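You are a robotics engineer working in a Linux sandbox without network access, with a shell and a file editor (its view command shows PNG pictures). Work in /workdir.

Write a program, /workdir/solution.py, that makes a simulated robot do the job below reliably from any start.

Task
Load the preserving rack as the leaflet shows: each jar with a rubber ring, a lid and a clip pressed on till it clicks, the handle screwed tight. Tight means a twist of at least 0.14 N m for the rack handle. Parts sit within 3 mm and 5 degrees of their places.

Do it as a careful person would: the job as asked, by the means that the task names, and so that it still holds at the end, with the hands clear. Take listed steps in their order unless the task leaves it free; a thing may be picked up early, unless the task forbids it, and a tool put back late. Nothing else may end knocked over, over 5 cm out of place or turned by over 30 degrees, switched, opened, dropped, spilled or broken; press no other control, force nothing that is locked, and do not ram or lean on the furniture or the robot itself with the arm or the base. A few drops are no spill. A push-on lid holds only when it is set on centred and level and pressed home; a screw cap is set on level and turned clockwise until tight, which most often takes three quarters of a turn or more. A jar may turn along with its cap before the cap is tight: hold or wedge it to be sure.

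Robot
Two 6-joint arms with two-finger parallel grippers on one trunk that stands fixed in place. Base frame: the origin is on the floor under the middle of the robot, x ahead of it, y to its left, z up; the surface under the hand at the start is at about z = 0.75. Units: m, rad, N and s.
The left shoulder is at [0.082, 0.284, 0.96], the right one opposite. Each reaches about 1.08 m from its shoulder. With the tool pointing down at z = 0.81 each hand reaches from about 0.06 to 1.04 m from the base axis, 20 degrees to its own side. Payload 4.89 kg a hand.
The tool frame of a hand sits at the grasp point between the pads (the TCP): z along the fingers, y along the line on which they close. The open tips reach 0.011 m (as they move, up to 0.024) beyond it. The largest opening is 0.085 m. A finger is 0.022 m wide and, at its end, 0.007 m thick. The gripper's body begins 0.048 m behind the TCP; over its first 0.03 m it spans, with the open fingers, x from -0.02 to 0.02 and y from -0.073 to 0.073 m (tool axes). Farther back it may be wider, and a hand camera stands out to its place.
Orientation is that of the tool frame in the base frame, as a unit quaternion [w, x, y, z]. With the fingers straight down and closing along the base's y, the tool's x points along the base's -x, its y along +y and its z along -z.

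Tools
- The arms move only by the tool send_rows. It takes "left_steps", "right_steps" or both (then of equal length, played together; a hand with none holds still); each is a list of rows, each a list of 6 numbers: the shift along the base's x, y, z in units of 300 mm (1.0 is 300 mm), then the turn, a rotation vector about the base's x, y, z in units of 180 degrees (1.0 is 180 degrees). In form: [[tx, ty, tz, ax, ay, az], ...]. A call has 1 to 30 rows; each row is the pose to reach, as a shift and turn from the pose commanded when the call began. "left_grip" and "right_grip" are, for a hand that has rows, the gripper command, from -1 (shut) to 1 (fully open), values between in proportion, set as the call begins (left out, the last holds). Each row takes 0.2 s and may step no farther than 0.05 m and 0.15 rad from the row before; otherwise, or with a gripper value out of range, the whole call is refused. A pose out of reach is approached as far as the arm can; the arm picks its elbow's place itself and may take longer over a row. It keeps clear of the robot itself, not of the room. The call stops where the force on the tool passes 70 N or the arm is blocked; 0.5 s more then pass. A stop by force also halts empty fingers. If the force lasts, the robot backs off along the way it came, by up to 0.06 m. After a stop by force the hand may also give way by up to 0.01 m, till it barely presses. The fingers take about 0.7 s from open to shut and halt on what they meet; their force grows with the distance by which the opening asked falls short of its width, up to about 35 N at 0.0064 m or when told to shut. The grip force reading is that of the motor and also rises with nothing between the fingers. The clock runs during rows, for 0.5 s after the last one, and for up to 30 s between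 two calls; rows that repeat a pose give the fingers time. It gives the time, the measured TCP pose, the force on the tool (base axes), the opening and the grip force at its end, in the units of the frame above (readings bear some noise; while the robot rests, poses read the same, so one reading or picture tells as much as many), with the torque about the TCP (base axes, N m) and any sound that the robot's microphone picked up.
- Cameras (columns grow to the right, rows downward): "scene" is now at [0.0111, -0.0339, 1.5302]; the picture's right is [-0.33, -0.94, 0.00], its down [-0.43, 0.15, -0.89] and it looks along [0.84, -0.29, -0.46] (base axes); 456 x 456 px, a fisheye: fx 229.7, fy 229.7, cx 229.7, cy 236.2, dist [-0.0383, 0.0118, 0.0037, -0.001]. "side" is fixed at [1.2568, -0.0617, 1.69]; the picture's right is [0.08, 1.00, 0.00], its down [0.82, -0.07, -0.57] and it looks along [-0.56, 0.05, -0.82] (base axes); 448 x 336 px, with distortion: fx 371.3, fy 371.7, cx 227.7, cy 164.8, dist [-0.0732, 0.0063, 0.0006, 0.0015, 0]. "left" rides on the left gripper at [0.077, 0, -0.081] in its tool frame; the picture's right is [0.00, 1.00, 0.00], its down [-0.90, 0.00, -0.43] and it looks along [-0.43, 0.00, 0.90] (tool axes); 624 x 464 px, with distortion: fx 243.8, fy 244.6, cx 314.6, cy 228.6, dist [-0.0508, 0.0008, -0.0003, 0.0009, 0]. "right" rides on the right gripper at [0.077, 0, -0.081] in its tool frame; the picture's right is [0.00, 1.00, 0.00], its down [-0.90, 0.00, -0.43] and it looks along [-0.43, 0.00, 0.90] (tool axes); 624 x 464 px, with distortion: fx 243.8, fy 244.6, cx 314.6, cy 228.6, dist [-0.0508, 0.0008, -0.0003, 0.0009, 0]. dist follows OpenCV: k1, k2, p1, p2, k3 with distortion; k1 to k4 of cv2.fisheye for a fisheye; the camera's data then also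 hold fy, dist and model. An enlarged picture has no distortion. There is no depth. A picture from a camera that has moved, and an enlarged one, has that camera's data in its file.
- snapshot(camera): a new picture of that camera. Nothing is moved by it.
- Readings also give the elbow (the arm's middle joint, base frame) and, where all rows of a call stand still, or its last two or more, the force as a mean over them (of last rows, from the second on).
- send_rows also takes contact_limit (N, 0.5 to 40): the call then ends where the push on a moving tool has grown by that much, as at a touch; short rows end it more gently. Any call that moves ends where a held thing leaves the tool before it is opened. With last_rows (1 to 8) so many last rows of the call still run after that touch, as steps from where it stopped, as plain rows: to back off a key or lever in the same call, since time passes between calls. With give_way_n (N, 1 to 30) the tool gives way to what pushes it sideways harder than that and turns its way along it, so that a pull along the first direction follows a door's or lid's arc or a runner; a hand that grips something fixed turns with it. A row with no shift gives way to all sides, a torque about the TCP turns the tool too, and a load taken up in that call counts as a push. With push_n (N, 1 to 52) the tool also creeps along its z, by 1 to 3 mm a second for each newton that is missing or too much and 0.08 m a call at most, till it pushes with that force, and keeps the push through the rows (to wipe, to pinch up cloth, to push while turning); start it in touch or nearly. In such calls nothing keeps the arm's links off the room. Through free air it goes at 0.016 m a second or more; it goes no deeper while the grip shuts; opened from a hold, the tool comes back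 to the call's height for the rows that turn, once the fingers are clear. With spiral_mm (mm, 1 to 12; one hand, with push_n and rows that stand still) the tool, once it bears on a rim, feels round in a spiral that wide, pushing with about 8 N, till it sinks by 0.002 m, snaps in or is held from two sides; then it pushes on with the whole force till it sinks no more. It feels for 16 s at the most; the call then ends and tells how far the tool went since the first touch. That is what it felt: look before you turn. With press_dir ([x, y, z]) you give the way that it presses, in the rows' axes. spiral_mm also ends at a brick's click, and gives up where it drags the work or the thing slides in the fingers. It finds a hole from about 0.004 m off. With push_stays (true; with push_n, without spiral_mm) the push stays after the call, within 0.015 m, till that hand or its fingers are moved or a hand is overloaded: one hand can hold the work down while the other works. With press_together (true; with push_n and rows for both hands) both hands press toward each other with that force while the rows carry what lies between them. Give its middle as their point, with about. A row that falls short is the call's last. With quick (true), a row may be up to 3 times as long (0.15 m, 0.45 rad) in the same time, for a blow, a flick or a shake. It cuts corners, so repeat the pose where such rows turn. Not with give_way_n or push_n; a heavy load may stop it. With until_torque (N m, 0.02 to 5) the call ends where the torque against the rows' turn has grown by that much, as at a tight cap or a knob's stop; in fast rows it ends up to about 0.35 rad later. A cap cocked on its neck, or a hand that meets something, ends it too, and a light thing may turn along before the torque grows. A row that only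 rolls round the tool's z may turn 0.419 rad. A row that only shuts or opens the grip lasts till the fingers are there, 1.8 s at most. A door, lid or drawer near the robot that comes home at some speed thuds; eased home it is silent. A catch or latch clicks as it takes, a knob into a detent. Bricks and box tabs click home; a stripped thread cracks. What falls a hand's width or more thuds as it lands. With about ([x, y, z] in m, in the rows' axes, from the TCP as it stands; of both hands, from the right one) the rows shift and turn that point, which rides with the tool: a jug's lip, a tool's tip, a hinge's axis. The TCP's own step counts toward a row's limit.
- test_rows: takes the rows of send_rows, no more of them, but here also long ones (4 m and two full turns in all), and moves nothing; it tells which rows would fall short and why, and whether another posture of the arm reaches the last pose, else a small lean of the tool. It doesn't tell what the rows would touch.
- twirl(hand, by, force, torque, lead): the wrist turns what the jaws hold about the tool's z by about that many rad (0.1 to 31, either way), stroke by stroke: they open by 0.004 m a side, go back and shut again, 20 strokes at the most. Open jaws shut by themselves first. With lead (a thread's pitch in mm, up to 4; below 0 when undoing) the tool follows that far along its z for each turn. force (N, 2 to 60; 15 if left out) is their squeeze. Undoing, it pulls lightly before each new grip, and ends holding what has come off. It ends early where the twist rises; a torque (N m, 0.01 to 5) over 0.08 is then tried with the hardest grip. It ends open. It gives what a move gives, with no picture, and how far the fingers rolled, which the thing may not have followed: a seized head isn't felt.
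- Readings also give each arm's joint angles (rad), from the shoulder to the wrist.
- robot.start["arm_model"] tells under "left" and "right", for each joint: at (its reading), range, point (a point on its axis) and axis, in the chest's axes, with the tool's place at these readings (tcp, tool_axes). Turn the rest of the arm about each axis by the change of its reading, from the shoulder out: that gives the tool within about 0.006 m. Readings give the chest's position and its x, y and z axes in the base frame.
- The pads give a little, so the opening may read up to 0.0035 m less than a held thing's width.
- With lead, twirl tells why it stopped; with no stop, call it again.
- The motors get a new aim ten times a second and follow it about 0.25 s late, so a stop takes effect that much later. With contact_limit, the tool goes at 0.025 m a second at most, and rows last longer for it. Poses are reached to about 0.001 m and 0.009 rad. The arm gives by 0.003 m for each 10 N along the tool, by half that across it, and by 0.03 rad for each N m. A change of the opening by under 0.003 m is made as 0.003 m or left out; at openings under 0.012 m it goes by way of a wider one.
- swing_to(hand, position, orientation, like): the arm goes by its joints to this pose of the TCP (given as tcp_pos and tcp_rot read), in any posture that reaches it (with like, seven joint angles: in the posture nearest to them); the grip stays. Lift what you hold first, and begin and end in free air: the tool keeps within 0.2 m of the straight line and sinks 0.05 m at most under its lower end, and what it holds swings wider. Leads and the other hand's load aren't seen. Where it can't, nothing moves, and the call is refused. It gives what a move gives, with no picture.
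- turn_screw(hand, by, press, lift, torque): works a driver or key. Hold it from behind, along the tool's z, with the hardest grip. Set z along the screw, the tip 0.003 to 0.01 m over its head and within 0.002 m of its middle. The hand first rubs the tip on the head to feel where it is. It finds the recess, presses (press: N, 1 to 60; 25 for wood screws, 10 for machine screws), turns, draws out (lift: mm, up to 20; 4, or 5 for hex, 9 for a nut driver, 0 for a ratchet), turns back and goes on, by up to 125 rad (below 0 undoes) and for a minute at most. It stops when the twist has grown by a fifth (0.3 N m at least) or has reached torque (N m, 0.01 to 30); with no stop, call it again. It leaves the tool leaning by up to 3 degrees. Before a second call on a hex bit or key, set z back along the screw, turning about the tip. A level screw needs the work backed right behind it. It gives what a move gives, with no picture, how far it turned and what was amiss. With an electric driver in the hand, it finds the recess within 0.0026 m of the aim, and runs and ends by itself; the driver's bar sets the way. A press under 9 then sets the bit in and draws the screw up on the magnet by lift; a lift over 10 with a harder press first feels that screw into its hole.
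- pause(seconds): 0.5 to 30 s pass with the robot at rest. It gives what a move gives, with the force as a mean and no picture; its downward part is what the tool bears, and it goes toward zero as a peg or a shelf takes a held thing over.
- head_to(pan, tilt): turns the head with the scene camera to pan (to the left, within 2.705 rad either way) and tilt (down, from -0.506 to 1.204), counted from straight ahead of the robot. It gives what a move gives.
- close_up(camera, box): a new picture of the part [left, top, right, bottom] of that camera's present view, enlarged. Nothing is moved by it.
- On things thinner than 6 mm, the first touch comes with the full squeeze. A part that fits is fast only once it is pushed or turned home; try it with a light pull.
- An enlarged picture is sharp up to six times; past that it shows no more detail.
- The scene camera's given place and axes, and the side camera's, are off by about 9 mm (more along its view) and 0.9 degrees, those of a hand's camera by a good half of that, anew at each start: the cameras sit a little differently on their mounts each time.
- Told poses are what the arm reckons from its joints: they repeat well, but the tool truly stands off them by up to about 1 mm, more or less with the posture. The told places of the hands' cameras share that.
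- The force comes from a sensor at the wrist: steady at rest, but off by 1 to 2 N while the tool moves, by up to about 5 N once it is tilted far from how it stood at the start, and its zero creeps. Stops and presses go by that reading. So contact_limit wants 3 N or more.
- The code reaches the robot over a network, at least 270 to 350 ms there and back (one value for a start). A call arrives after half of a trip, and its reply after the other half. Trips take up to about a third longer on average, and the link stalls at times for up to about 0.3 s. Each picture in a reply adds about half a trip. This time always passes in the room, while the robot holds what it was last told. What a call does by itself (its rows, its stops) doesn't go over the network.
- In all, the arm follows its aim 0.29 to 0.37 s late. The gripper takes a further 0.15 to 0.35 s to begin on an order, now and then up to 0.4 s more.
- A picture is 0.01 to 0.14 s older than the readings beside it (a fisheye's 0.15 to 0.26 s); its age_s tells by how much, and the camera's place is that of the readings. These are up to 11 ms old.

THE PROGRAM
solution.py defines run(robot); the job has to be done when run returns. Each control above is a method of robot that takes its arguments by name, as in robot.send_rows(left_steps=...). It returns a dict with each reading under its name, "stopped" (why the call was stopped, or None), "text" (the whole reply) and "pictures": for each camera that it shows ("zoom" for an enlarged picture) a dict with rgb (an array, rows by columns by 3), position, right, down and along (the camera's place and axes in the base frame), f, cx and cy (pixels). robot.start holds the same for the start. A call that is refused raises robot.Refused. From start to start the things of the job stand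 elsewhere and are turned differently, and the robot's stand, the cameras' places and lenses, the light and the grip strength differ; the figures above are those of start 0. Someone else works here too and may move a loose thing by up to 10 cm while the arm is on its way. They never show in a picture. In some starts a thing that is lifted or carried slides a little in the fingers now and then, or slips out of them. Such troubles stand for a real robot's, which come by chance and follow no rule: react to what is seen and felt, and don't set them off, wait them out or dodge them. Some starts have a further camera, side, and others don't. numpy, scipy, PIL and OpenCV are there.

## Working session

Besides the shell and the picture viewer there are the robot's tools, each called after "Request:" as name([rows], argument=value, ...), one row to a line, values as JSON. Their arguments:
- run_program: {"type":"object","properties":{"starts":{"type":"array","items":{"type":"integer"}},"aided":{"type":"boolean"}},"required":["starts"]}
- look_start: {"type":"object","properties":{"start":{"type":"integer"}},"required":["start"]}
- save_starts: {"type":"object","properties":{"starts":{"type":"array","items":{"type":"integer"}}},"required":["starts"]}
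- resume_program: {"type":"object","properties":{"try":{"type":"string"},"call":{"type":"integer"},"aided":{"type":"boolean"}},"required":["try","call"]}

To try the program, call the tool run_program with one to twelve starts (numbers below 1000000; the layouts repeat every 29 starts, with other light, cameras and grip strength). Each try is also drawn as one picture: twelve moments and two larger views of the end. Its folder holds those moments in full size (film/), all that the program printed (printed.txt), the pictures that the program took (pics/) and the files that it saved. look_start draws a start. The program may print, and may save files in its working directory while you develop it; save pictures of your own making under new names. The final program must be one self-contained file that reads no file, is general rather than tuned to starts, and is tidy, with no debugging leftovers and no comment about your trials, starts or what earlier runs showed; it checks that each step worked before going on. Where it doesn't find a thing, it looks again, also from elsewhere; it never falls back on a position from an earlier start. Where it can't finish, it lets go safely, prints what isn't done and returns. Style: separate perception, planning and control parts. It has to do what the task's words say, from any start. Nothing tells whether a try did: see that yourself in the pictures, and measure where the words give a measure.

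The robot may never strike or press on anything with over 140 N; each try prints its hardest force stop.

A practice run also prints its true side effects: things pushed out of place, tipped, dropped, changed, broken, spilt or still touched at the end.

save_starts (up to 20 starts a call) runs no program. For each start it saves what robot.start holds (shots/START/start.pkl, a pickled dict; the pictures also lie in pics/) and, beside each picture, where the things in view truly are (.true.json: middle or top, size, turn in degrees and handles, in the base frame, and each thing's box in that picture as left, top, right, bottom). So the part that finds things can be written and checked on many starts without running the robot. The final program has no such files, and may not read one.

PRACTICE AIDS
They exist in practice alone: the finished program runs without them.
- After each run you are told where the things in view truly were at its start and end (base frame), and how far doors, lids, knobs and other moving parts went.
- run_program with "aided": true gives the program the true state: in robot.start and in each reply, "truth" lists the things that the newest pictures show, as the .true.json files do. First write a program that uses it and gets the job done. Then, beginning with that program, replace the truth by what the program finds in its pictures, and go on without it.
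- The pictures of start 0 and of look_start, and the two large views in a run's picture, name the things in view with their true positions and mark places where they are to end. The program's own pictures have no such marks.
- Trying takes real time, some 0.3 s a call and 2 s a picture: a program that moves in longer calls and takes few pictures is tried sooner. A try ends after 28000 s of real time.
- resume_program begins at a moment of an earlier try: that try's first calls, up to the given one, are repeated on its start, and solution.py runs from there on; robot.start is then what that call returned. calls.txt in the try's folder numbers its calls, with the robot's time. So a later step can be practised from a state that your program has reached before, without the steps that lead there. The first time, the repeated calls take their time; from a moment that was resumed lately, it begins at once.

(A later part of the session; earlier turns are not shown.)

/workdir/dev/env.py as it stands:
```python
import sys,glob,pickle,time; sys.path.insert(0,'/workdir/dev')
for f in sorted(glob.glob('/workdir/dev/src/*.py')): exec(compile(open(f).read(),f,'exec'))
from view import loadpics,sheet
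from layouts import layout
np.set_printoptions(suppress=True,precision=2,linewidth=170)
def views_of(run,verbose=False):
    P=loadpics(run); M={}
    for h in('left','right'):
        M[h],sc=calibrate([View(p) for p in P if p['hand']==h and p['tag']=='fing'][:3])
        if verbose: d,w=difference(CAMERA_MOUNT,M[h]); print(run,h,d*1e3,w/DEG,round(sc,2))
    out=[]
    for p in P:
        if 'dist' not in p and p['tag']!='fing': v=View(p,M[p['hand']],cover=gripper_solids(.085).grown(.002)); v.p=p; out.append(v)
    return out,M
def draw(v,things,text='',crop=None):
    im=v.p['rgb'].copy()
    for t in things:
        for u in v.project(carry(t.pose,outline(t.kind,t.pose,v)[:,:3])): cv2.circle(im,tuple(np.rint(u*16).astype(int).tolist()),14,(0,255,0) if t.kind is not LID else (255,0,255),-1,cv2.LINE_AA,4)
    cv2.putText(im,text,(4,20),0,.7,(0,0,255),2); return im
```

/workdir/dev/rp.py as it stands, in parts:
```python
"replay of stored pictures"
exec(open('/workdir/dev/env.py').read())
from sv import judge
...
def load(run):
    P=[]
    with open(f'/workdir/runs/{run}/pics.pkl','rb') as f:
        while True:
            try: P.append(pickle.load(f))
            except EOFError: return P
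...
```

```bash
cd /workdir/runs; cut -c1-170 015_start4/log.txt
```

```text
   2.6 calib left True d[ 2.4  1.8 -0.3] r0.2
   8.1 calib right True d[-9.   4.7  4.2] r0.6
  14.4 survey p19 cpu20 ((-0.29, 0.08), False) 
          jar (805.0,86.1,804.0) t0 s0.68 
          jar (616.0,52.5,778.4) t89 s0.50 
          jar (965.0,85.6,804.1) t0 s0.60 
          handle (724.4,-79.1,881.6) t0 s0.60 
          ring (964.0,-249.7,770.5) t0 s0.88 
          ring (804.1,-249.4,770.5) t0 s0.88 
          ring (723.8,-249.4,770.5) t0 s0.89 
          ring (884.1,-249.5,770.5) t0 s0.88 
          lid (735.9,-166.7,768.5) t0 s0.83
  43.7 survey p25 cpu8 ((-1.0, -0.25), False) 
          lid (1004.1,-352.4,768.5) t0 s0.84 
          lid (852.7,-425.1,765.4) t22 s0.77 
          lid (804.2,-334.1,768.5) t0 s0.75
  62.2 survey p31 cpu15 ((0.04, 1.0), False) 
          jar (892.4,106.8,804.0) t0 s0.70 
          clip (865.0,261.3,765.1) t91 s0.60 
          clip (885.1,163.8,782.4) t0 s0.45 
          clip (946.1,211.6,769.0) t90 s0.52 
          clip (686.4,238.5,769.0) t90 s0.66
  90.0   again p32 True jar (805.2,85.3,804.0) t0 s0.56 d[ 0.2 -0.8  0. ] r0.0 err[0.2 0.3 0. ] tt0
  90.0 MOVE jar 1 #40 wall144 right grip 5 (804.6,82.9,830.7) t16 y-105 to place c1.1
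  98.1   feel (804.6,82.9,830.7) t16 y-105 short -0.2 0.7N off [-0.5 -0.2]
 101.8   hold True 54.0
 106.2   held p33 True s0.56 d[-1.3 -0.1  1.1] r1.5 err[-0.6 -0.4  0.5] tt0
 106.2   mark p34 True d[ 0.3 -1.1  0. ] r0.1 
 112.1     # 50 send_rows  [924.8 -35.5 835.5] F [0.8, -0.3, -1.9] w 0.054 stopped in row 11 (right hand): the force on the tool changed by as much as was asked; the comm
 112.1   feel (924.5,-35.6,834.3) t16 y-137 short 1.2 0.8N off [0.3 0.1]
 117.7   seated p35 s0.62 d[1.1 0.7 0. ] t0.0 err[-0.3  0.8  0. ] tt0
 125.6   again p36 True jar (892.2,109.0,804.0) t0 s0.74 d[-0.2  2.2  0. ] r0.0 err[0.2 1.  0. ] tt0
 125.6 MOVE jar 2 #57 wall201 right grip 6 (888.1,109.0,831.1) t24 y-0 to place c1.8
 133.7   feel (888.1,109.0,831.1) t24 y-0 short 0.1 1.3N off [-0.  -0.4]
 137.4   hold True 53.7
 142.9   held p37 True s0.74 d[-1.   0.7  1.3] r0.9 err[0.3 0.2 1. ] tt0
 142.9   mark p38 True d[0.8 1.  0. ] r0.3 
 148.4     # 67 send_rows  [ 924.9 -123.2  836.5] F [-0.1, 0.5, -1.6] w 0.0537 stopped in row 10 (right hand): the force on the tool changed by as much as was asked; the 
 148.4   feel (924.5,-123.0,835.0) t24 y-46 short 1.5 0.7N off [ 0.4 -0.2]
 154.1   seated p39 s0.77 d[ 0.6 -0.5  0. ] t0.0 err[0.2 0.7 0. ] tt0
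 167.0   again p40 True jar (964.8,84.1,804.0) t0 s0.54 d[-0.1 -1.5 -0.1] r0.3 err[-0.2 -0.9  0. ] tt0
 167.0 MOVE jar 3 #75 wall264 left grip 5 (962.7,85.4,830.7) t16 y150 to place c1.0
 175.9   feel (962.7,85.4,830.7) t16 y150 short 0.1 0.8N off [ 0.3 -0.2]
 179.6   hold True 53.7
 184.5   held p41 True s0.54 d[-0.7  0.3  1.2] r0.6 err[-0.5 -0.4  1.2] tt0
 184.5   mark p42 True d[-0.4 -1.8  0. ] r0.4 
 190.1     # 85 send_rows  [833.  -33.3 836.3] F [-0.2, -0.2, -1.8] w 0.0537 stopped in row 11 (left hand): the force on the tool changed by as much as was asked; the com
 190.1   feel (832.6,-33.7,835.1) t16 y149 short 1.2 0.9N off [0.4 0.4]
 195.5   seated p43 s0.60 d[ 0.9 -0.   0. ] t0.0 err[-0.3 -0.6  0. ] tt0
 199.5   again p44 True jar (615.9,50.5,777.0) t90 s0.62 d[-0.1 -2.  -1.4] r10.1 err[-0.1 -0.5 -0. ] tt90
 199.5 MOVE jar 4 #91 wall318 left grip 10 (607.1,50.5,783.4) t30 y180 to aside(560.0,0.0,792.0) t0 c10.5
 207.5   feel (607.1,50.5,783.4) t30 y180 short -0.2 0.4N off [ 0.3 -0. ]
 211.0   hold True 53.1
 218.6   held p45 True s0.62 d[ 0.  -0.2  0.8] r0.7 err[ 0.  -0.9  0.9] tt0
 223.5     # 100 send_rows  [565.6   2.8 801.5] F [-2.2, 2.4, -7.3] w 0.0531 stopped in row 10 (left hand): the force on the tool changed by as much as was asked; the com
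 223.5   feel (565.9,2.9,799.8) t60 y-156 short 1.7 0.2N off [-0.3 -0.1]
 236.6   again p46 True jar (559.6,0.6,792.0) t0 s0.75 d[-0.1  0.7 -1.7] r14.9 err[-0.4  0.6  0. ] tt0
 236.6 MOVE jar 4 #105 wall369 right grip 1 (559.6,0.6,816.4) t0 y180 to place c-0.6
 244.3   feel (559.6,0.6,816.4) t0 y180 short -0.2 0.9N off [ 0.1 -0.3]
 247.8   hold True 52.8
 254.2   held p47 True s0.75 d[-0.3  0.3  1.1] r1.5 err[-0.4  0.9  1. ] tt0
 254.2   mark p48 True d[0.1 0.9 0. ] r0.1 
 259.7     # 115 send_rows  [ 834.1 -126.5  833.6] F [-0.8, 0.2, -2.9] w 0.0528 stopped in row 10 (right hand): the force on the tool changed by as much as was asked; the
 259.7   feel (834.1,-126.4,832.3) t1 y-179 short 1.3 1.0N off [-0.  -0.1]
 265.3   seated p49 s0.71 d[0.7 0.  0. ] t0.0 err[-0.5  0.   0. ] tt0
 268.1   again p50 True ring (804.8,-249.6,770.5) t0 s0.88 d[ 0.7 -0.2  0. ] r0.0 err[-0.2  0.4  0.5] tt0
 268.1 MOVE ring 1 #121 wall417 right grip 1 (804.7,-272.8,793.5) t0 y180 to place c2.3
 276.0     # 123 send_rows  [ 804.7 -272.6  793.4] F [0.2, 0.2, 0.3] w 0.0153 stopped in row 18 (right hand): the force on the tool changed by as much as was asked; the c
 276.0   feel (804.7,-272.8,793.5) t0 y180 short -0.1 1.4N off [-0.   0.2]
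 279.1   hold True 6.9
 284.6   held p51 True s0.88 d[0.5 0.9 0.4] r3.4 err[-0.5  0.6  0.4] tt6
 284.6   mark p52 True d[-0.1  0.2  0. ] r0.0 err[-0.5  0.9  0. ] tt0
 290.0     # 131 send_rows  [904.9 -46.4 875.5] F [-0.3, -0.3, 1.2] w 0.0069 stopped in row 9 (right hand): the force on the tool changed by as much as was asked; the com
 290.0   feel (905.2,-47.1,873.3) t4 y123 short 2.2 1.7N off [-0.3  0.7]
 296.9   seated p53 s0.80 d[-0.5 -0.   0. ] t0.0 err[0.1 0.9 0.5] tt0
 299.9   again p54 True ring (884.6,-249.5,770.5) t0 s0.88 d[0.5 0.  0. ] r0.0 err[-0.4  0.5  0.5] tt0
 299.9 MOVE ring 2 #137 wall483 right grip 1 (861.4,-249.4,793.5) t0 y90 to place c-0.5
 307.1     # 139 send_rows  [ 861.8 -249.3  793.3] F [0.1, 0.0, 0.4] w 0.0144 stopped in row 18 (right hand): the force on the tool changed by as much as was asked; the c
 307.1   feel (861.4,-249.4,793.5) t0 y90 short -0.2 1.0N off [0.4 0.1]
 310.0   hold True 6.9
 314.2   held p55 True s0.88 d[ 0.5 -0.1  0.7] r3.3 err[-0.6  0.9  0.6] tt0
 314.2   mark p56 True d[-0.4 -0.1  0. ] r0.0 err[-0.2  0.5  0. ] tt0
 319.5     # 147 send_rows  [ 903.3 -126.1  876.2] F [-0.5, 0.1, 0.2] w 0.0069 stopped in row 9 (right hand): the force on the tool changed by as much as was asked; the c
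 319.5   feel (903.6,-125.9,874.7) t1 y93 short 1.5 1.5N off [-0.3 -0.2]
 325.4   seated p57 s0.83 d[-1.3  0.1  0. ] t0.0 err[-0.4  0.6  0.5] tt0
 328.6   again p58 True ring (724.6,-249.3,770.5) t0 s0.88 d[0.8 0.  0. ] r0.0 err[-0.4  0.7  0.5] tt0
 328.6 MOVE ring 3 #153 wall547 right grip 1 (701.4,-249.3,793.5) t0 y90 to place c-0.7
 336.3     # 155 send_rows  [ 701.5 -248.7  793.5] F [-0.8, -0.6, 0.2] w 0.0153 stopped in row 18 (right hand): the force on the tool changed by as much as was asked; the
 336.3   feel (701.4,-249.3,793.5) t0 y90 short 0.0 1.5N off [0.1 0.6]
 339.2   hold True 7.2
 344.1   held p59 True s0.88 d[0.1 0.9 2.6] r3.6 err[-0.2  1.6  1.1] tt3
 344.1   mark p60 True d[-0.1  1.2  0. ] r0.0 err[-0.5  0.6  0. ] tt0
 349.5     # 163 send_rows  [812.4 -34.2 876.2] F [-0.7, 0.0, -0.4] w 0.0072 stopped in row 9 (right hand): the force on the tool changed by as much as was asked; the com
 349.5   feel (812.3,-34.6,873.9) t3 y92 short 2.3 1.0N off [0.1 0.4]
 356.2   seated p61 s0.75 d[-0.9  0.4  1.2] t1.0 err[-0.3  1.   1.7] tt0
 359.5   again p62 True ring (964.7,-249.4,770.5) t0 s0.88 d[0.7 0.4 0. ] r0.0 err[-0.3  0.6  0.5] tt0
 359.5 MOVE ring 4 #169 wall627 right grip 1 (941.5,-249.3,793.5) t0 y90 to place c-0.6
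 367.3     # 171 send_rows  [ 942.2 -249.5  793.7] F [-0.6, -0.2, 0.0] w 0.0147 stopped in row 18 (right hand): the force on the tool changed by as much as was asked; the
 367.3   feel (941.5,-249.3,793.5) t0 y90 short 0.2 1.1N off [ 0.7 -0.2]
 370.2   hold True 6.9
 374.5   held p63 True s0.88 d[0.9 0.4 0.8] r2.8 err[-0.   1.2  0.6] tt1
 374.5   mark p64 True d[0.1 0.3 0. ] r0.0 err[-0.4  0.4  0. ] tt0
 379.8     # 179 send_rows  [ 811.6 -127.3  875.9] F [-0.5, 0.2, -0.3] w 0.0069 stopped in row 10 (right hand): the force on the tool changed by as much as was asked; the
 379.8   feel (811.4,-126.8,875.1) t1 y93 short 0.8 1.0N off [ 0.2 -0.5]
 386.2   seated p65 s0.81 d[-0.6 -0.6  0. ] t0.0 err[0.  0.8 0.5] tt0
 391.0   again p66 True lid (853.0,-425.4,765.0) t21 s0.76 d[ 0.3 -0.3 -0.4] r5.7 err[-0.   0.6 -1. ] tt23
 391.0 MOVE lid 1 #185 wall693 right grip 5 (853.1,-430.6,782.8) t7 y91 to place c0.5
 399.1   feel (853.1,-430.6,782.8) t7 y91 short -0.2 0.4N off [ 0.2 -0.7]
 402.8   hold True 54.0
 410.3   held p67 True s0.76 d[-1.   0.2  1.8] r2.7 err[-1.5 -0.  -0.1] tt2
 410.3   mark p68 True d[-0.  -0.4  0. ] r0.0 err[-0.5  0.6  0. ] tt0
 415.9     # 195 send_rows  [926.1 -33.5 868.7] F [0.1, -0.3, 0.3] w 0.054 stopped in row 11 (right hand): the force on the tool changed by as much as was asked; the comm
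 415.9   feel (926.2,-33.7,868.3) t15 y-163 short 0.4 1.3N off [-0.1  0.2]
 421.3   seated p69 s0.81 d[0.3 0.1 0. ] t0.0 err[-0.2 -0.3  0.5] tt0
 424.7   again p70 True lid (736.3,-168.2,768.5) t0 s0.70 d[ 0.4 -1.4  0. ] r0.0 err[-0.7 -0.2  0.5] tt0
 424.7 MOVE lid 2 #201 wall759 right grip 3 (737.0,-167.8,786.1) t7 y-150 to place c-0.3
 432.4   feel (737.0,-167.8,786.1) t7 y-150 short 0.1 0.6N off [-0.3  0.1]
 435.9   hold True 53.7
 440.6   held p71 True s0.70 d[0.2 0.8 0.3] r2.4 err[ 0.2  0.5 -0.1] tt0
 440.6   mark p72 True d[ 0.2 -0.2  0. ] r0.0 err[0.1 0.3 0. ] tt0
 446.4     # 211 send_rows  [ 928.1 -125.7  869.4] F [-0.9, -0.6, 0.3] w 0.0537 stopped in row 11 (right hand): the force on the tool changed by as much as was asked; the
 446.4   feel (927.6,-125.9,869.2) t6 y-152 short 0.2 1.1N off [0.5 0.2]
 452.2   seated p73 s0.83 d[ 0.2 -0.4  0. ] t0.0 err[-0.8 -0.   0.5] tt0
 455.4   again p74 True lid (805.7,-334.3,767.2) t3 s0.69 d[ 1.5 -0.2 -1.3] r3.3 err[ 0.7  0.7 -0.8] tt0
 455.4 MOVE lid 3 #217 wall821 right grip 3 (807.3,-333.4,784.7) t4 y-150 to place c-0.4
 462.6   feel (807.3,-333.4,784.7) t4 y-150 short 0.3 0.3N off [0.3 0.5]
 466.3   hold True 54.0
 471.7   held p75 True s0.69 d[-1.4 -0.5  1.1] r4.6 err[-0.   0.6 -0.6] tt3
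 471.7   mark p76 True d[-0.  -0.6  0. ] r0.0 err[-0.5  0.1  0. ] tt0
 477.6     # 227 send_rows  [837.8 -32.6 867.3] F [-1.1, -0.2, -0.7] w 0.054 stopped in row 11 (right hand): the force on the tool changed by as much as was asked; the co
 477.6   feel (838.0,-32.3,867.3) t3 y-152 short -0.0 0.9N off [-0.2 -0.3]
 483.4   seated p77 s0.84 d[ 0.  -0.1  0. ] t0.0 err[-0.5 -0.   0.5] tt0
 487.2   again p78 True lid (1005.3,-352.7,768.1) t3 s0.80 d[ 1.3 -0.2 -0.4] r3.4 err[0.3 0.3 0.1] tt0
 487.2 MOVE lid 4 #233 wall871 right grip 5 (1004.8,-352.7,786.6) t11 y180 to place c0.5
 494.6   feel (1004.8,-352.7,786.6) t11 y180 short 0.1 0.5N off [0.3 0.3]
 498.3   hold True 54.0
 503.4   held p79 True s0.80 d[-0.7  0.7  0.3] r4.2 err[-0.6  0.9 -0.1] tt3
 503.4   mark p80 True d[-0.1 -0.3  0. ] r0.0 err[-0.5  0.1  0. ] tt0
 509.4     # 243 send_rows  [ 835.6 -126.3  869.8] F [-0.7, 0.2, -0.2] w 0.054 stopped in row 11 (right hand): the force on the tool changed by as much as was asked; the 
 509.4   feel (835.3,-126.5,870.0) t10 y179 short -0.2 2.1N off [0.3 0.2]
 514.8   seated p81 s0.85 d[0.1 0.  0. ] t0.0 err[-0.4  0.1  0.5] tt0
 524.7   again p82 True clip (885.1,164.3,782.4) t0 s0.58 d[-0.   0.5  0. ] r0.1 err[ 0.1 -0.7  0.4] tt0
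 524.7 MOVE clip 1 #250 wall918 left grip 6 (885.1,172.0,817.4) t20 y-90 to place c2.2
 531.9   feel (885.1,172.0,817.4) t20 y-90 short 0.3 0.6N off [-1.  -0.1]
 535.0   hold True 21.9
 551.0   held p83 True s0.58 d[-0.6 -1.4  1.3] r0.5 err[ 0.1 -0.4  0.9] tt0
 551.0   mark p84 True d[ 0.9 -0.6  0. ] r0.0 err[ 0.7 -0.9  0.5] tt0
 556.6     # 262 send_rows  [920.3 -33.7 888.6] F [0.0, -1.5, 1.4] w 0.0219 stopped in row 11 (left hand): the force on the tool changed by as much as was asked; the comm
 556.6   feel (920.8,-33.4,886.8) t21 y0 short 1.8 1.3N off [-0.5 -0.3]
 558.9     # 263 send_rows 15 [920.1 -33.9 888.1] F [-0.7, -0.6, 14.8] w 0.0219
 561.3     # 264 send_rows 24 [920.1 -33.9 886.6] F [-4.0, -0.3, 23.6] w 0.0219 heard: snap
 575.9   again p85 True clip (686.3,238.8,769.0) t90 s0.61 d[-0.1  0.3  0. ] r0.5 err[ 0.3 -0.2  0. ] tt90
 575.9 MOVE clip 2 #272 wall991 left grip 12 (693.1,268.3,790.0) t30 y77 to aside(560.0,0.0,770.4) t0 c10.5
 583.9   feel (693.1,268.3,790.0) t30 y77 short 0.5 0.4N off [-0.5  0.4]
 586.7   hold True 21.9
 594.9   held p86 True s0.61 d[ 1.4  0.9 -2.3] r1.9 err[ 1.4  1.  -2.9] tt0
 600.4     # 281 send_rows  [542.7 -11.  801.5] F [1.2, -1.4, 1.7] w 0.0219 stopped in row 12 (left hand): the force on the tool changed by as much as was asked; the comm
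 600.4   feel (541.6,-10.5,803.9) t58 y29 short -2.4 1.0N off [ 1.1 -0.5]
 616.5   again p87 True clip (559.0,-1.2,770.4) t0 s0.49 d[-2.  -0.8  2.5] r0.6 err[ 0.  -0.2  0.4] tt0
 616.5 MOVE clip 2 #287 wall1029 right grip 3 (556.6,-2.6,804.4) t8 y-150 to place c0.3
 624.5   feel (556.6,-2.6,804.4) t8 y-150 short 0.8 0.7N off [-0.5 -0.1]
 627.5   hold True 21.9
 633.5   held p88 True s0.49 d[-0.   0.2  0.8] r1.1 err[0.3 0.5 0.6] tt0
 633.5   mark p89 True d[-0.1  0.2  0. ] r0.0 err[-0.9  0.1  0.5] tt0
 639.2     # 297 send_rows  [ 924.9 -126.6  889.2] F [-0.2, -0.5, 0.3] w 0.0219 stopped in row 12 (right hand): the force on the tool changed by as much as was asked; the
 639.2   feel (924.4,-126.3,887.6) t7 y-180 short 1.6 0.9N off [ 0.5 -0.3]
 641.5     # 298 send_rows 15 [ 925.2 -126.4  888.7] F [-3.0, -1.3, 14.1] w 0.0219
 643.9     # 299 send_rows 24 [ 924.7 -126.3  887.4] F [-4.9, -1.3, 23.3] w 0.0219 heard: snap
 665.1   again p90 True clip (864.8,262.9,764.5) t91 s0.61 d[-0.2  1.6 -0.6] r4.2 err[-0.2 -1.1 -0.5] tt91
 665.1 MOVE clip 3 #309 wall1091 left grip 12 (875.9,291.8,784.5) t34 y51 to aside(560.0,0.0,770.4) t0 c11.3
 673.3   feel (875.9,291.8,784.5) t34 y51 short 0.3 0.2N off [-0.3  0.3]
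 676.1   hold True 21.9
 684.5   held p91 True s0.61 d[ 1.3  0.8 -1.7] r1.8 err[ 0.8  0.5 -2.4] tt1
 690.0     # 318 send_rows  [541.4 -11.5 801.3] F [0.7, -1.1, 1.9] w 0.0219 stopped in row 12 (left hand): the force on the tool changed by as much as was asked; the comm
 690.0   feel (541.1,-10.7,803.3) t58 y30 short -2.0 1.4N off [ 0.3 -0.8]
 705.8   again p92 True clip (558.7,-1.5,770.4) t0 s0.47 d[-1.7 -0.7  2. ] r0.7 err[-0.3  0.5  0.4] tt0
 705.8 MOVE clip 3 #324 wall1124 right grip 0 (558.7,-1.5,803.1) t0 y-151 to place c-0.0
 713.6   feel (558.7,-1.5,803.1) t0 y-151 short 0.0 0.6N off [-0.1 -0.9]
 716.5   hold True 21.9
 721.8   held p93 True s0.47 d[-0.   0.1  0.2] r1.2 err[-0.   0.6 -0. ] tt0
 721.8   mark p94 True d[0.  0.5 0. ] r0.0 err[-0.4  0.4  0.5] tt0
 727.6     # 334 send_rows  [834.8 -34.6 887. ] F [0.3, -0.2, 0.6] w 0.0219 stopped in row 12 (right hand): the force on the tool changed by as much as was asked; the com
 727.6   feel (834.4,-35.0,886.0) t1 y180 short 1.0 1.7N off [0.4 0.4]
 729.9     # 335 send_rows 15 [835.  -34.5 885.5] F [-1.5, -0.9, 15.3] w 0.0219 heard: snap
 749.7   again p95 True clip (946.1,212.0,769.0) t90 s0.57 d[0.  0.4 0. ] r0.1 err[ 0.1 -1.   0. ] tt90
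 749.7 MOVE clip 4 #344 wall1185 left grip 25 (943.6,213.6,782.6) t0 y147 to aside(560.0,0.0,757.0) t90 c16.9
 757.9   feel (943.6,213.6,782.6) t0 y147 short -0.6 0.4N off [-0.   0.4]
 761.4   hold True 63.3
 770.2   held p96 True s0.57 d[ 0.1 -0.4 -0.1] r1.5 err[-0.7 -0.7 -0.4] tt90
 775.6     # 354 send_rows  [562.5   1.9 770.1] F [0.3, -0.6, 1.0] w 0.0633 stopped in row 12 (left hand): the force on the tool changed by as much as was asked; the comm
 775.6   feel (562.5,1.6,770.6) t1 y30 short -0.5 1.1N off [0.  0.3]
 787.6   again p97 True clip (560.4,-0.3,757.0) t90 s0.71 d[ 0.4 -0.6  0.5] r0.3 err[-0.6 -0.3  0. ] tt90
 787.6 MOVE clip 4 #359 wall1225 left grip 12 (534.2,-15.5,778.0) t30 y-150 to aside(560.0,0.0,770.4) t0 c10.4
 795.5   feel (534.2,-15.5,778.0) t30 y-150 short 0.7 0.7N off [0.1 0. ]
 798.4   hold True 21.9
 806.1   held p98 True s0.71 d[-0.6 -1.5 -3.7] r0.7 err[-0.7 -1.4 -3.4] tt0
 811.7     # 368 send_rows  [566.   22.7 801.4] F [-2.2, 2.2, -3.9] w 0.0219 stopped in row 12 (left hand): the force on the tool changed by as much as was asked; the com
 811.7   feel (565.8,22.6,804.4) t60 y-106 short -3.0 0.4N off [0.2 0.1]
 824.5   again p99 True clip (560.8,1.7,770.4) t0 s0.59 d[0.5 1.4 3.1] r179.9 err[-0.2  0.7  0.4] tt0
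 824.5 MOVE clip 4 #373 wall1261 right grip 1 (560.8,1.7,803.1) t0 y-105 to place c-0.1
 832.4   feel (560.8,1.7,803.1) t0 y-105 short 0.2 0.5N off [-0.3 -0.2]
 835.5   hold True 21.9
 842.3   held p100 True s0.59 d[ 0.2  0.4 -0.2] r0.7 err[ 0.3  0.6 -0.4] tt1
 842.3   mark p101 True d[ 0.4 -0.2  0. ] r0.0 err[-1.  -0.1  0.5] tt0
 848.0     # 383 send_rows  [ 834.8 -126.9  887. ] F [-0.4, -0.2, 0.2] w 0.0219 stopped in row 12 (right hand): the force on the tool changed by as much as was asked; the
 848.0   feel (834.7,-126.8,886.7) t1 y-180 short 0.3 1.3N off [ 0.1 -0.1]
 850.4     # 384 send_rows 15 [ 835.1 -126.5  885.7] F [-2.3, -0.7, 15.2] w 0.0219 heard: snap
 861.8   again p102 True handle (725.3,-79.8,881.6) t0 s0.62 d[ 0.9 -0.7  0. ] r0.0 
 861.8 MOVE handle #392 wall1324 right grip 0 (725.3,-79.8,895.5) t0 y180 to place c-0.1
 870.1   feel (725.3,-79.8,895.5) t0 y180 short 0.0 0.7N off [ 0.4 -0.3]
 873.2   hold True 27.9
 878.2   held p103 True s0.62 d[ 0.2  0.5 -0. ] r1.0 
 878.2   mark p104 True d[-0.1  0.2  0. ] r0.1 
 882.7     # 402 send_rows  [880.2 -80.  919.7] F [0.2, -0.6, -0.2] w 0.0279 stopped in row 6 (right hand): the force on the tool changed by as much as was asked; the com
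 882.7   feel (880.2,-80.6,912.9) t1 y179 short 6.8 1.1N off [0.  0.6]
 884.9     # 403 send_rows  [879.7 -81.3 919.6] F [0.0, -0.6, -0.8] w 0.0279 stopped in row 7 (right hand): the force on the tool changed by as much as was asked; the com
 887.1     # 404 send_rows  [880.9 -80.9 919.7] F [0.2, 0.0, -0.6] w 0.0279 stopped in row 7 (right hand): the force on the tool changed by as much as was asked; the comm
 889.4     # 405 send_rows  [880.  -80.8 919.8] F [0.2, -0.3, -1.2] w 0.0279 stopped in row 7 (right hand): the force on the tool changed by as much as was asked; the com
 891.6     # 406 send_rows  [879.4 -79.7 919.9] F [-0.3, -0.3, -0.7] w 0.0279 stopped in row 7 (right hand): the force on the tool changed by as much as was asked; the co
 893.8     # 407 send_rows  [881.4 -79.8 919.7] F [0.3, -0.6, -0.2] w 0.0279 stopped in row 7 (right hand): the force on the tool changed by as much as was asked; the com
 896.0     # 408 send_rows  [878.6 -80.9 919.8] F [0.1, -0.5, -1.3] w 0.0279 stopped in row 7 (right hand): the force on the tool changed by as much as was asked; the com
 898.3     # 409 send_rows  [880.4 -81.4 919.6] F [-0.4, 0.5, -0.7] w 0.0279 stopped in row 7 (right hand): the force on the tool changed by as much as was asked; the com
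 900.6     # 410 send_rows  [880.5 -79.5 919.8] F [-1.0, -0.5, -0.6] w 0.0279 stopped in row 8 (right hand): the force on the tool changed by as much as was asked; the co
 902.8     # 411 send_rows  [881.8 -81.5 919.5] F [-0.5, -0.6, -1.3] w 0.0279 stopped in row 7 (right hand): the force on the tool changed by as much as was asked; the co
 905.1     # 412 send_rows  [880.7 -82.1 919.6] F [-0.7, -0.5, -0.3] w 0.0279 stopped in row 7 (right hand): the force on the tool changed by as much as was asked; the co
 907.3     # 413 send_rows  [878.8 -80.9 919.6] F [-0.5, -0.9, -0.5] w 0.0279 stopped in row 7 (right hand): the force on the tool changed by as much as was asked; the co
 909.5     # 414 send_rows  [879.2 -82.1 919.5] F [0.2, -0.6, -0.7] w 0.0279 stopped in row 7 (right hand): the force on the tool changed by as much as was asked; the com
 911.8     # 415 send_rows  [880.1 -78.3 919.6] F [0.1, 0.2, -0.7] w 0.0279 stopped in row 7 (right hand): the force on the tool changed by as much as was asked; the comm
 914.0     # 416 send_rows  [878.6 -80.  919.5] F [-0.3, 0.0, -0.5] w 0.0279 stopped in row 7 (right hand): the force on the tool changed by as much as was asked; the com
 916.3     # 417 send_rows  [881.4 -80.5 919.5] F [-0.2, -0.7, -0.4] w 0.0279 stopped in row 7 (right hand): the force on the tool changed by as much as was asked; the co
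 918.6     # 418 send_rows  [879.4 -78.8 919.5] F [0.0, -0.6, -0.5] w 0.0279 stopped in row 7 (right hand): the force on the tool changed by as much as was asked; the com
 920.9     # 419 send_rows  [881.5 -78.5 919.5] F [0.0, -0.3, -1.2] w 0.0279 stopped in row 8 (right hand): the force on the tool changed by as much as was asked; the com
 923.6     # 420 send_rows  [881.5 -80.2 912.5] F [-1.9, 0.7, -0.2] w 0.0279 stopped in row 9 (right hand): the force on the tool changed by as much as was asked; the com
 923.6   stud top 6.8 -> -0.4 #420 off [1.3 0.4]
 979.6     # 421 twirl  [880.6 -81.  909.8] F [-0.6, -0.1, -1.3] w 0.0417 fingers rolled: 13.998 fingers rolled: 13.998
1040.9     # 422 twirl  [880.7 -80.3 907.9] F [0.0, -1.1, -0.7] w 0.0411 fingers rolled: 10.699 stopped: the twist at the wrist rose to the torque asked for fingers rolle
1045.0   seated p105 s0.62 d[ 0.7 -0.1  0. ] t0.0 
1051.0 !! The rack is loaded.
```

View /workdir/runs/015_start4/film.png

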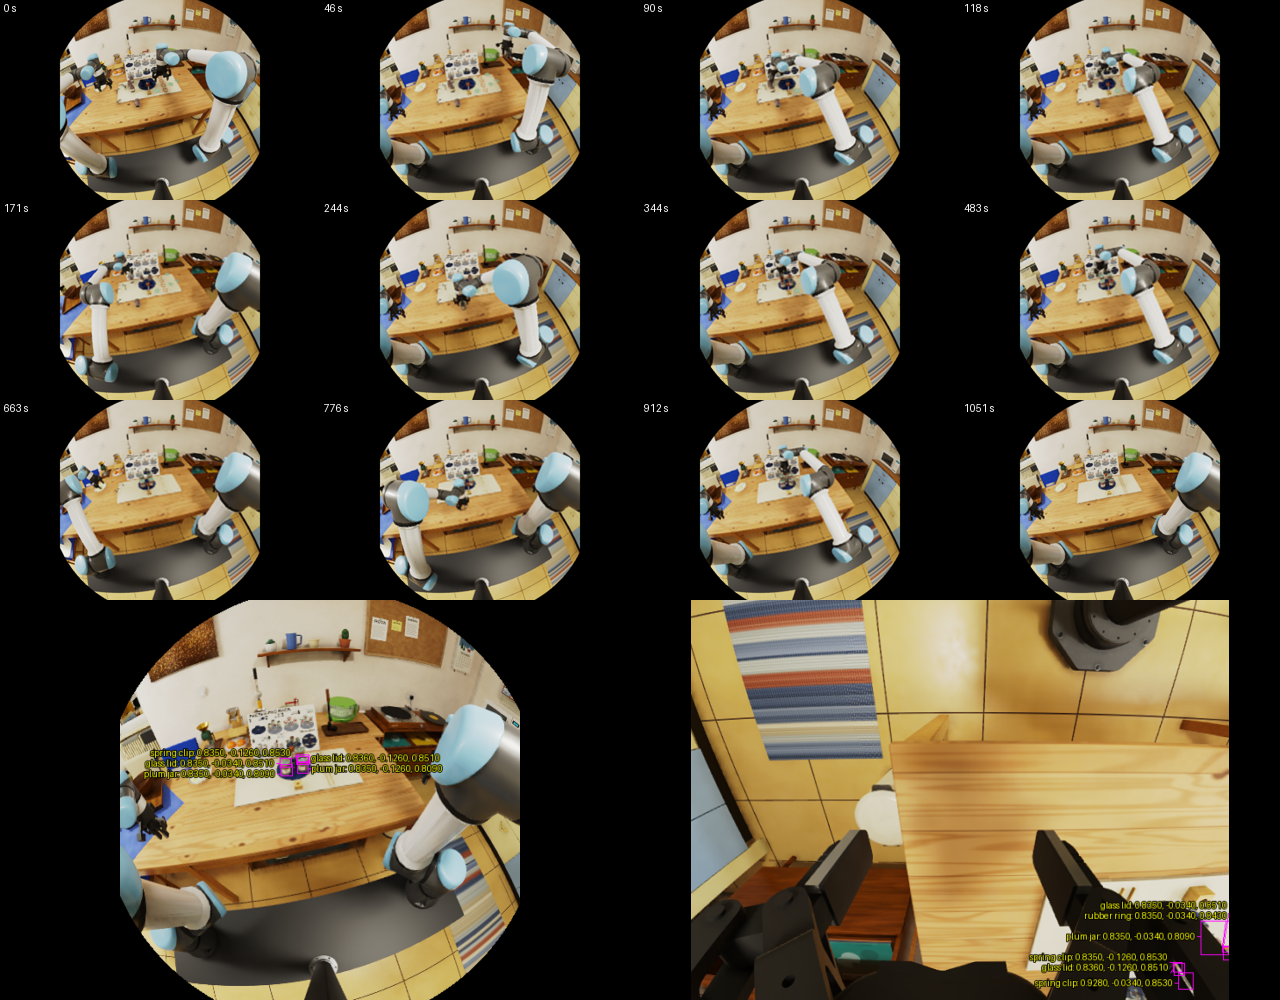

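```bash
cd /workdir/runs; rm -rf 015*/pics; grep -v "stopped in row" 015_start5/log.txt | cut -c1-150 | sed -n '/ring 1/,$p' | head -110
```

```text
 233.4 MOVE ring 1 #103 wall360 left grip 0 (702.0,-200.0,793.5) t0 y-90 to place c3.1
 241.6   feel (702.0,-200.0,793.5) t0 y-90 short -0.4 0.6N off [ 0.4 -0.1]
 244.6   hold True 6.8
 249.4 !! ring 1: the ring slipped out of the fingers
 262.6   seated p46 None
 262.6   seated p47 None
 262.6 survey p47 cpu0 ((-1, 1), True)
 268.7   seated p49 None
 268.7   seated p50 None
 268.7 survey p50 cpu0 ((-0.29, 0.08), True)
 273.8 survey p51 cpu0 ((-1.0, -0.25), True)
 282.7   seated p53 None
 282.7   seated p54 None
 282.7 survey p54 cpu0 ((0.04, 1.0), True)
 293.0   again p55 True ring (805.0,-200.8,769.6) t1 s0.84 d[-0.2  0.3 -0.9] r0.7 err[-0.  -0.8 -0.4] tt0
 293.0 MOVE ring 1 #129 wall444 right grip 1 (805.2,-223.8,792.7) t1 y180 to aside(560.0,40.0,751.5) t0 c3.3
 301.1   feel (805.2,-223.8,792.7) t1 y180 short -0.2 0.8N off [0.4 0.1]
 304.4   hold True 6.8
 311.0 !! ring 1: the ring slipped out of the fingers
 322.0 survey p59 cpu1 ((-1, 1), True) 
          ring (561.0,39.6,751.5) t0 s0.76
 333.7   seated p61 None
 333.7 survey p62 cpu1 ((-0.29, 0.08), True)
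 339.2 survey p63 cpu0 ((-1.0, -0.25), True)
 348.2   seated p65 None
 348.2 survey p65 cpu0 ((0.04, 1.0), True)
 352.5   again p66 True ring (561.7,39.5,751.5) t0 s0.82 d[ 0.7 -0.1  0. ] r0.0 err[-0.3  0.5  0.5] tt0
 352.5 MOVE ring 1 #155 wall527 left grip 0 (538.5,39.5,774.5) t0 y-90 to place c3.6
 360.3   feel (538.5,39.5,774.5) t0 y-90 short -0.3 1.6N off [ 0.5 -0. ]
 363.3   hold True 6.8
 369.6   held p67 True s0.82 d[1.2 1.  0.1] r0.7 err[ 0.3  1.2 -0. ] tt7
 369.6   mark p68 True d[0.1 0.3 0. ] r0.0 err[ 0.3  0.2 -0. ] tt0
 373.8   held p69 True s0.82 d[-0.4 -0.2 -0. ] r3.6 err[0.9 0.2 0. ] tt7
 373.8   mark p70 True d[-0.  -0.3  0. ] r0.0 err[ 0.3 -0.2 -0. ] tt0
 379.6   feel (907.4,33.7,872.8) t6 y-137 short 2.3 1.4N off [0.3 0.3]
 386.1   seated p71 s0.80 d[-1.   0.4  0. ] t0.0 err[-0.7  0.2  0.5] tt0
 397.3   again p72 True ring (884.6,-201.0,770.5) t0 s0.84 d[-0.5  0.1  0. ] r0.0 err[-0.4 -1.   0.5] tt0
 399.8   again p73 True ring (885.1,-200.7,769.4) t1 s0.84 d[ 0.5  0.2 -1.1] r0.7 err[ 0.1 -0.7 -0.6] tt0
 399.8 MOVE ring 2 #177 wall609 right grip 1 (885.3,-223.7,792.6) t1 y180 to place c1.1
 407.9   feel (885.3,-223.7,792.6) t1 y180 short 0.2 1.1N off [0.3 0.2]
 410.9   hold True 6.8
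 416.5   held p74 True s0.84 d[ 0.4 -0.5  1.8] r0.5 err[-0.  -0.5  0. ] tt3
 416.5   mark p75 True d[0.4 1.1 0. ] r0.0 err[-0.3 -0.5 -0. ] tt0
 422.1   feel (904.9,-88.3,873.0) t2 y121 short 1.6 0.2N off [-0.6 -0. ]
 428.1   seated p76 s0.77 d[ 0.6 -0.3  0. ] t0.0 err[ 0.3 -0.8  0.5] tt0
 430.9   again p77 True ring (964.9,-200.9,769.8) t1 s0.85 d[-0.   0.2 -0.7] r0.8 err[-0.1 -0.9 -0.2] tt0
 430.9 MOVE ring 3 #193 wall674 right grip 1 (941.9,-201.1,793.0) t1 y90 to place c-0.3
 439.1   feel (941.9,-201.1,793.0) t1 y90 short -0.4 0.6N off [-0.3 -0.2]
 442.1   hold True 6.8
 447.1   held p78 True s0.85 d[ 0.  -0.1  0.6] r1.6 err[ 0.2  0.4 -0.1] tt1
 447.1   mark p79 True d[-0.3 -1.   0. ] r0.0 err[-0.3  0.1 -0. ] tt0
 452.8   feel (811.4,14.5,874.8) t1 y92 short -0.0 1.5N off [0.7 0.5]
 458.9   seated p80 s0.76 d[ 0.5 -0.2  0. ] t0.0 err[ 0.2 -0.1  0.5] tt0
 461.9   seated p82 None
 461.9 survey p82 cpu0 ((-0.29, 0.08), True)
 466.4 survey p83 cpu0 ((-1.0, -0.25), True)
 475.4 survey p84 cpu0 ((0.04, 1.0), True)
 475.4 !! ring 4: no ring is in sight and within reach
 484.9   seated p86 None
 484.9 survey p87 cpu1 ((-0.29, 0.08), True)
 490.2 survey p88 cpu0 ((-1.0, -0.25), True)
 499.1 survey p89 cpu0 ((0.04, 1.0), True)
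 499.1 !! ring 4: no ring is in sight and within reach
 508.0   seated p91 None
 508.0 survey p92 cpu1 ((-0.29, 0.08), True) 
          ring (864.4,-112.0,788.3) t48 s0.56
 513.9   again p93 True ring (846.9,-101.6,819.8) t90 s0.79 d[-17.5  10.4  31.5] r54.0 err[-0.1 -0.6 -0.2] tt89
 513.9 !! ring 4: no ring is in sight and within reach
 519.3   seated p95 None
 519.3 survey p96 cpu1 ((-1, 1), True)
 525.5   seated p98 None
 525.5 survey p99 cpu1 ((-0.29, 0.08), True)
 531.1 survey p100 cpu0 ((-1.0, -0.25), True)
 539.9 survey p101 cpu0 ((0.04, 1.0), True)
 539.9 !! ring 4: no ring is in sight and within reach
 549.0 survey p103 cpu1 ((-0.29, 0.08), True) 
          ring (864.4,-112.1,787.9) t48 s0.55
 554.0   again p104 True ring (847.0,-101.5,819.0) t88 s0.74 d[-17.4  10.6  31.1] r52.7 err[-0.  -0.5 -1. ] tt89
 554.0 !! ring 4: no ring is in sight and within reach
 559.5   seated p106 None
 559.5 survey p107 cpu1 ((-1, 1), True)
 565.8   seated p109 None
 565.8 survey p110 cpu1 ((-0.29, 0.08), True)
 571.1 survey p111 cpu0 ((-1.0, -0.25), True)
 580.1 survey p112 cpu0 ((0.04, 1.0), True)
 580.1 !! ring 4: no ring is in sight and within reach
 589.2   seated p114 None
 589.2 survey p115 cpu1 ((-0.29, 0.08), True)
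 594.5 survey p118 cpu1 ((-1.0, -0.25), True)
 604.7 survey p119 cpu0 ((0.04, 1.0), True)
 604.7 !! ring 4: no ring is in sight and within reach
 614.3   seated p121 None
 614.3 survey p121 cpu0 ((-0.29, 0.08), True)
 618.7 survey p122 cpu0 ((-1.0, -0.25), True)
 627.8 survey p123 cpu0 ((0.04, 1.0), True)
 627.8 !! ring 4: no ring is in sight and within reach
 627.8 ABORT
```

```bash
cd /workdir/dev; export OMP_NUM_THREADS=1
cat > /tmp/show.py <<'E'
import sys; sys.path.insert(0,'/workdir/dev'); exec(open('/workdir/dev/rp.py').read())
P={p['i']:p for p in load(sys.argv[1])}; ims=[]
for i in map(int,sys.argv[2:]):
    p=P[i]; im=cv2.imdecode(p['jpg'],1); im=cv2.resize(im,(624,464)); cv2.putText(im,f"{i} {p['tag']}",(4,20),0,.7,(0,0,255),2); ims.append(im)
if len(ims)%2: ims.append(ims[0]*0)
cv2.imwrite('/workdir/dev/a.png',cv2.cvtColor(np.vstack([np.hstack(ims[k:k+2]) for k in range(0,len(ims),2)]),cv2.COLOR_RGB2BGR))
E
cp /tmp/show.py pics.py; python3 pics.py 015_start5 45 48 92 93; sed -n '/ring 1/,$p' ../runs/015_start5/log.txt | head -8 | cut -c1-220; grep -n "" ../runs/015_start5/calls.txt | sed -n '104,112p;129,137p' | cut -c1-200
```

```text
 233.4 MOVE ring 1 #103 wall360 left grip 0 (702.0,-200.0,793.5) t0 y-90 to place c3.1
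 241.6     # 105 send_rows  [ 702.4 -200.1  793.1] F [-0.8, 1.2, 1.0] w 0.0152 stopped in row 18 (left hand): the force on the tool changed by as much as was asked; the commanded pose now l
 241.6   feel (702.0,-200.0,793.5) t0 y-90 short -0.4 0.6N off [ 0.4 -0.1]
 244.6   hold True 6.8
 249.4     # 109 send_rows  [863.2 -36.8 899.1] F [-0.8, 0.5, 0.7] w 0.0 stopped in row 10 (left hand): the held thing left the tool; the commanded pose is now the measured one
 249.4 !! ring 1: the ring slipped out of the fingers
 262.6   seated p46 None
 262.6   seated p47 None
104:104 236.2 s send_rows
105:105 241.6 s send_rows
106:106 243.2 s send_rows
107:107 244.6 s send_rows
108:108 246.4 s send_rows
109:109 249.4 s send_rows
110:110 251.2 s send_rows
111:111 256.9 s send_rows
112:112 262.6 s send_rows
129:129 293.4 s close_up
130:130 295.9 s send_rows
131:131 301.1 s send_rows
132:132 302.9 s send_rows
133:133 304.4 s send_rows
134:134 306.2 s send_rows
135:135 311.0 s send_rows
136:136 312.6 s send_rows
137:137 318.0 s send_rows
```

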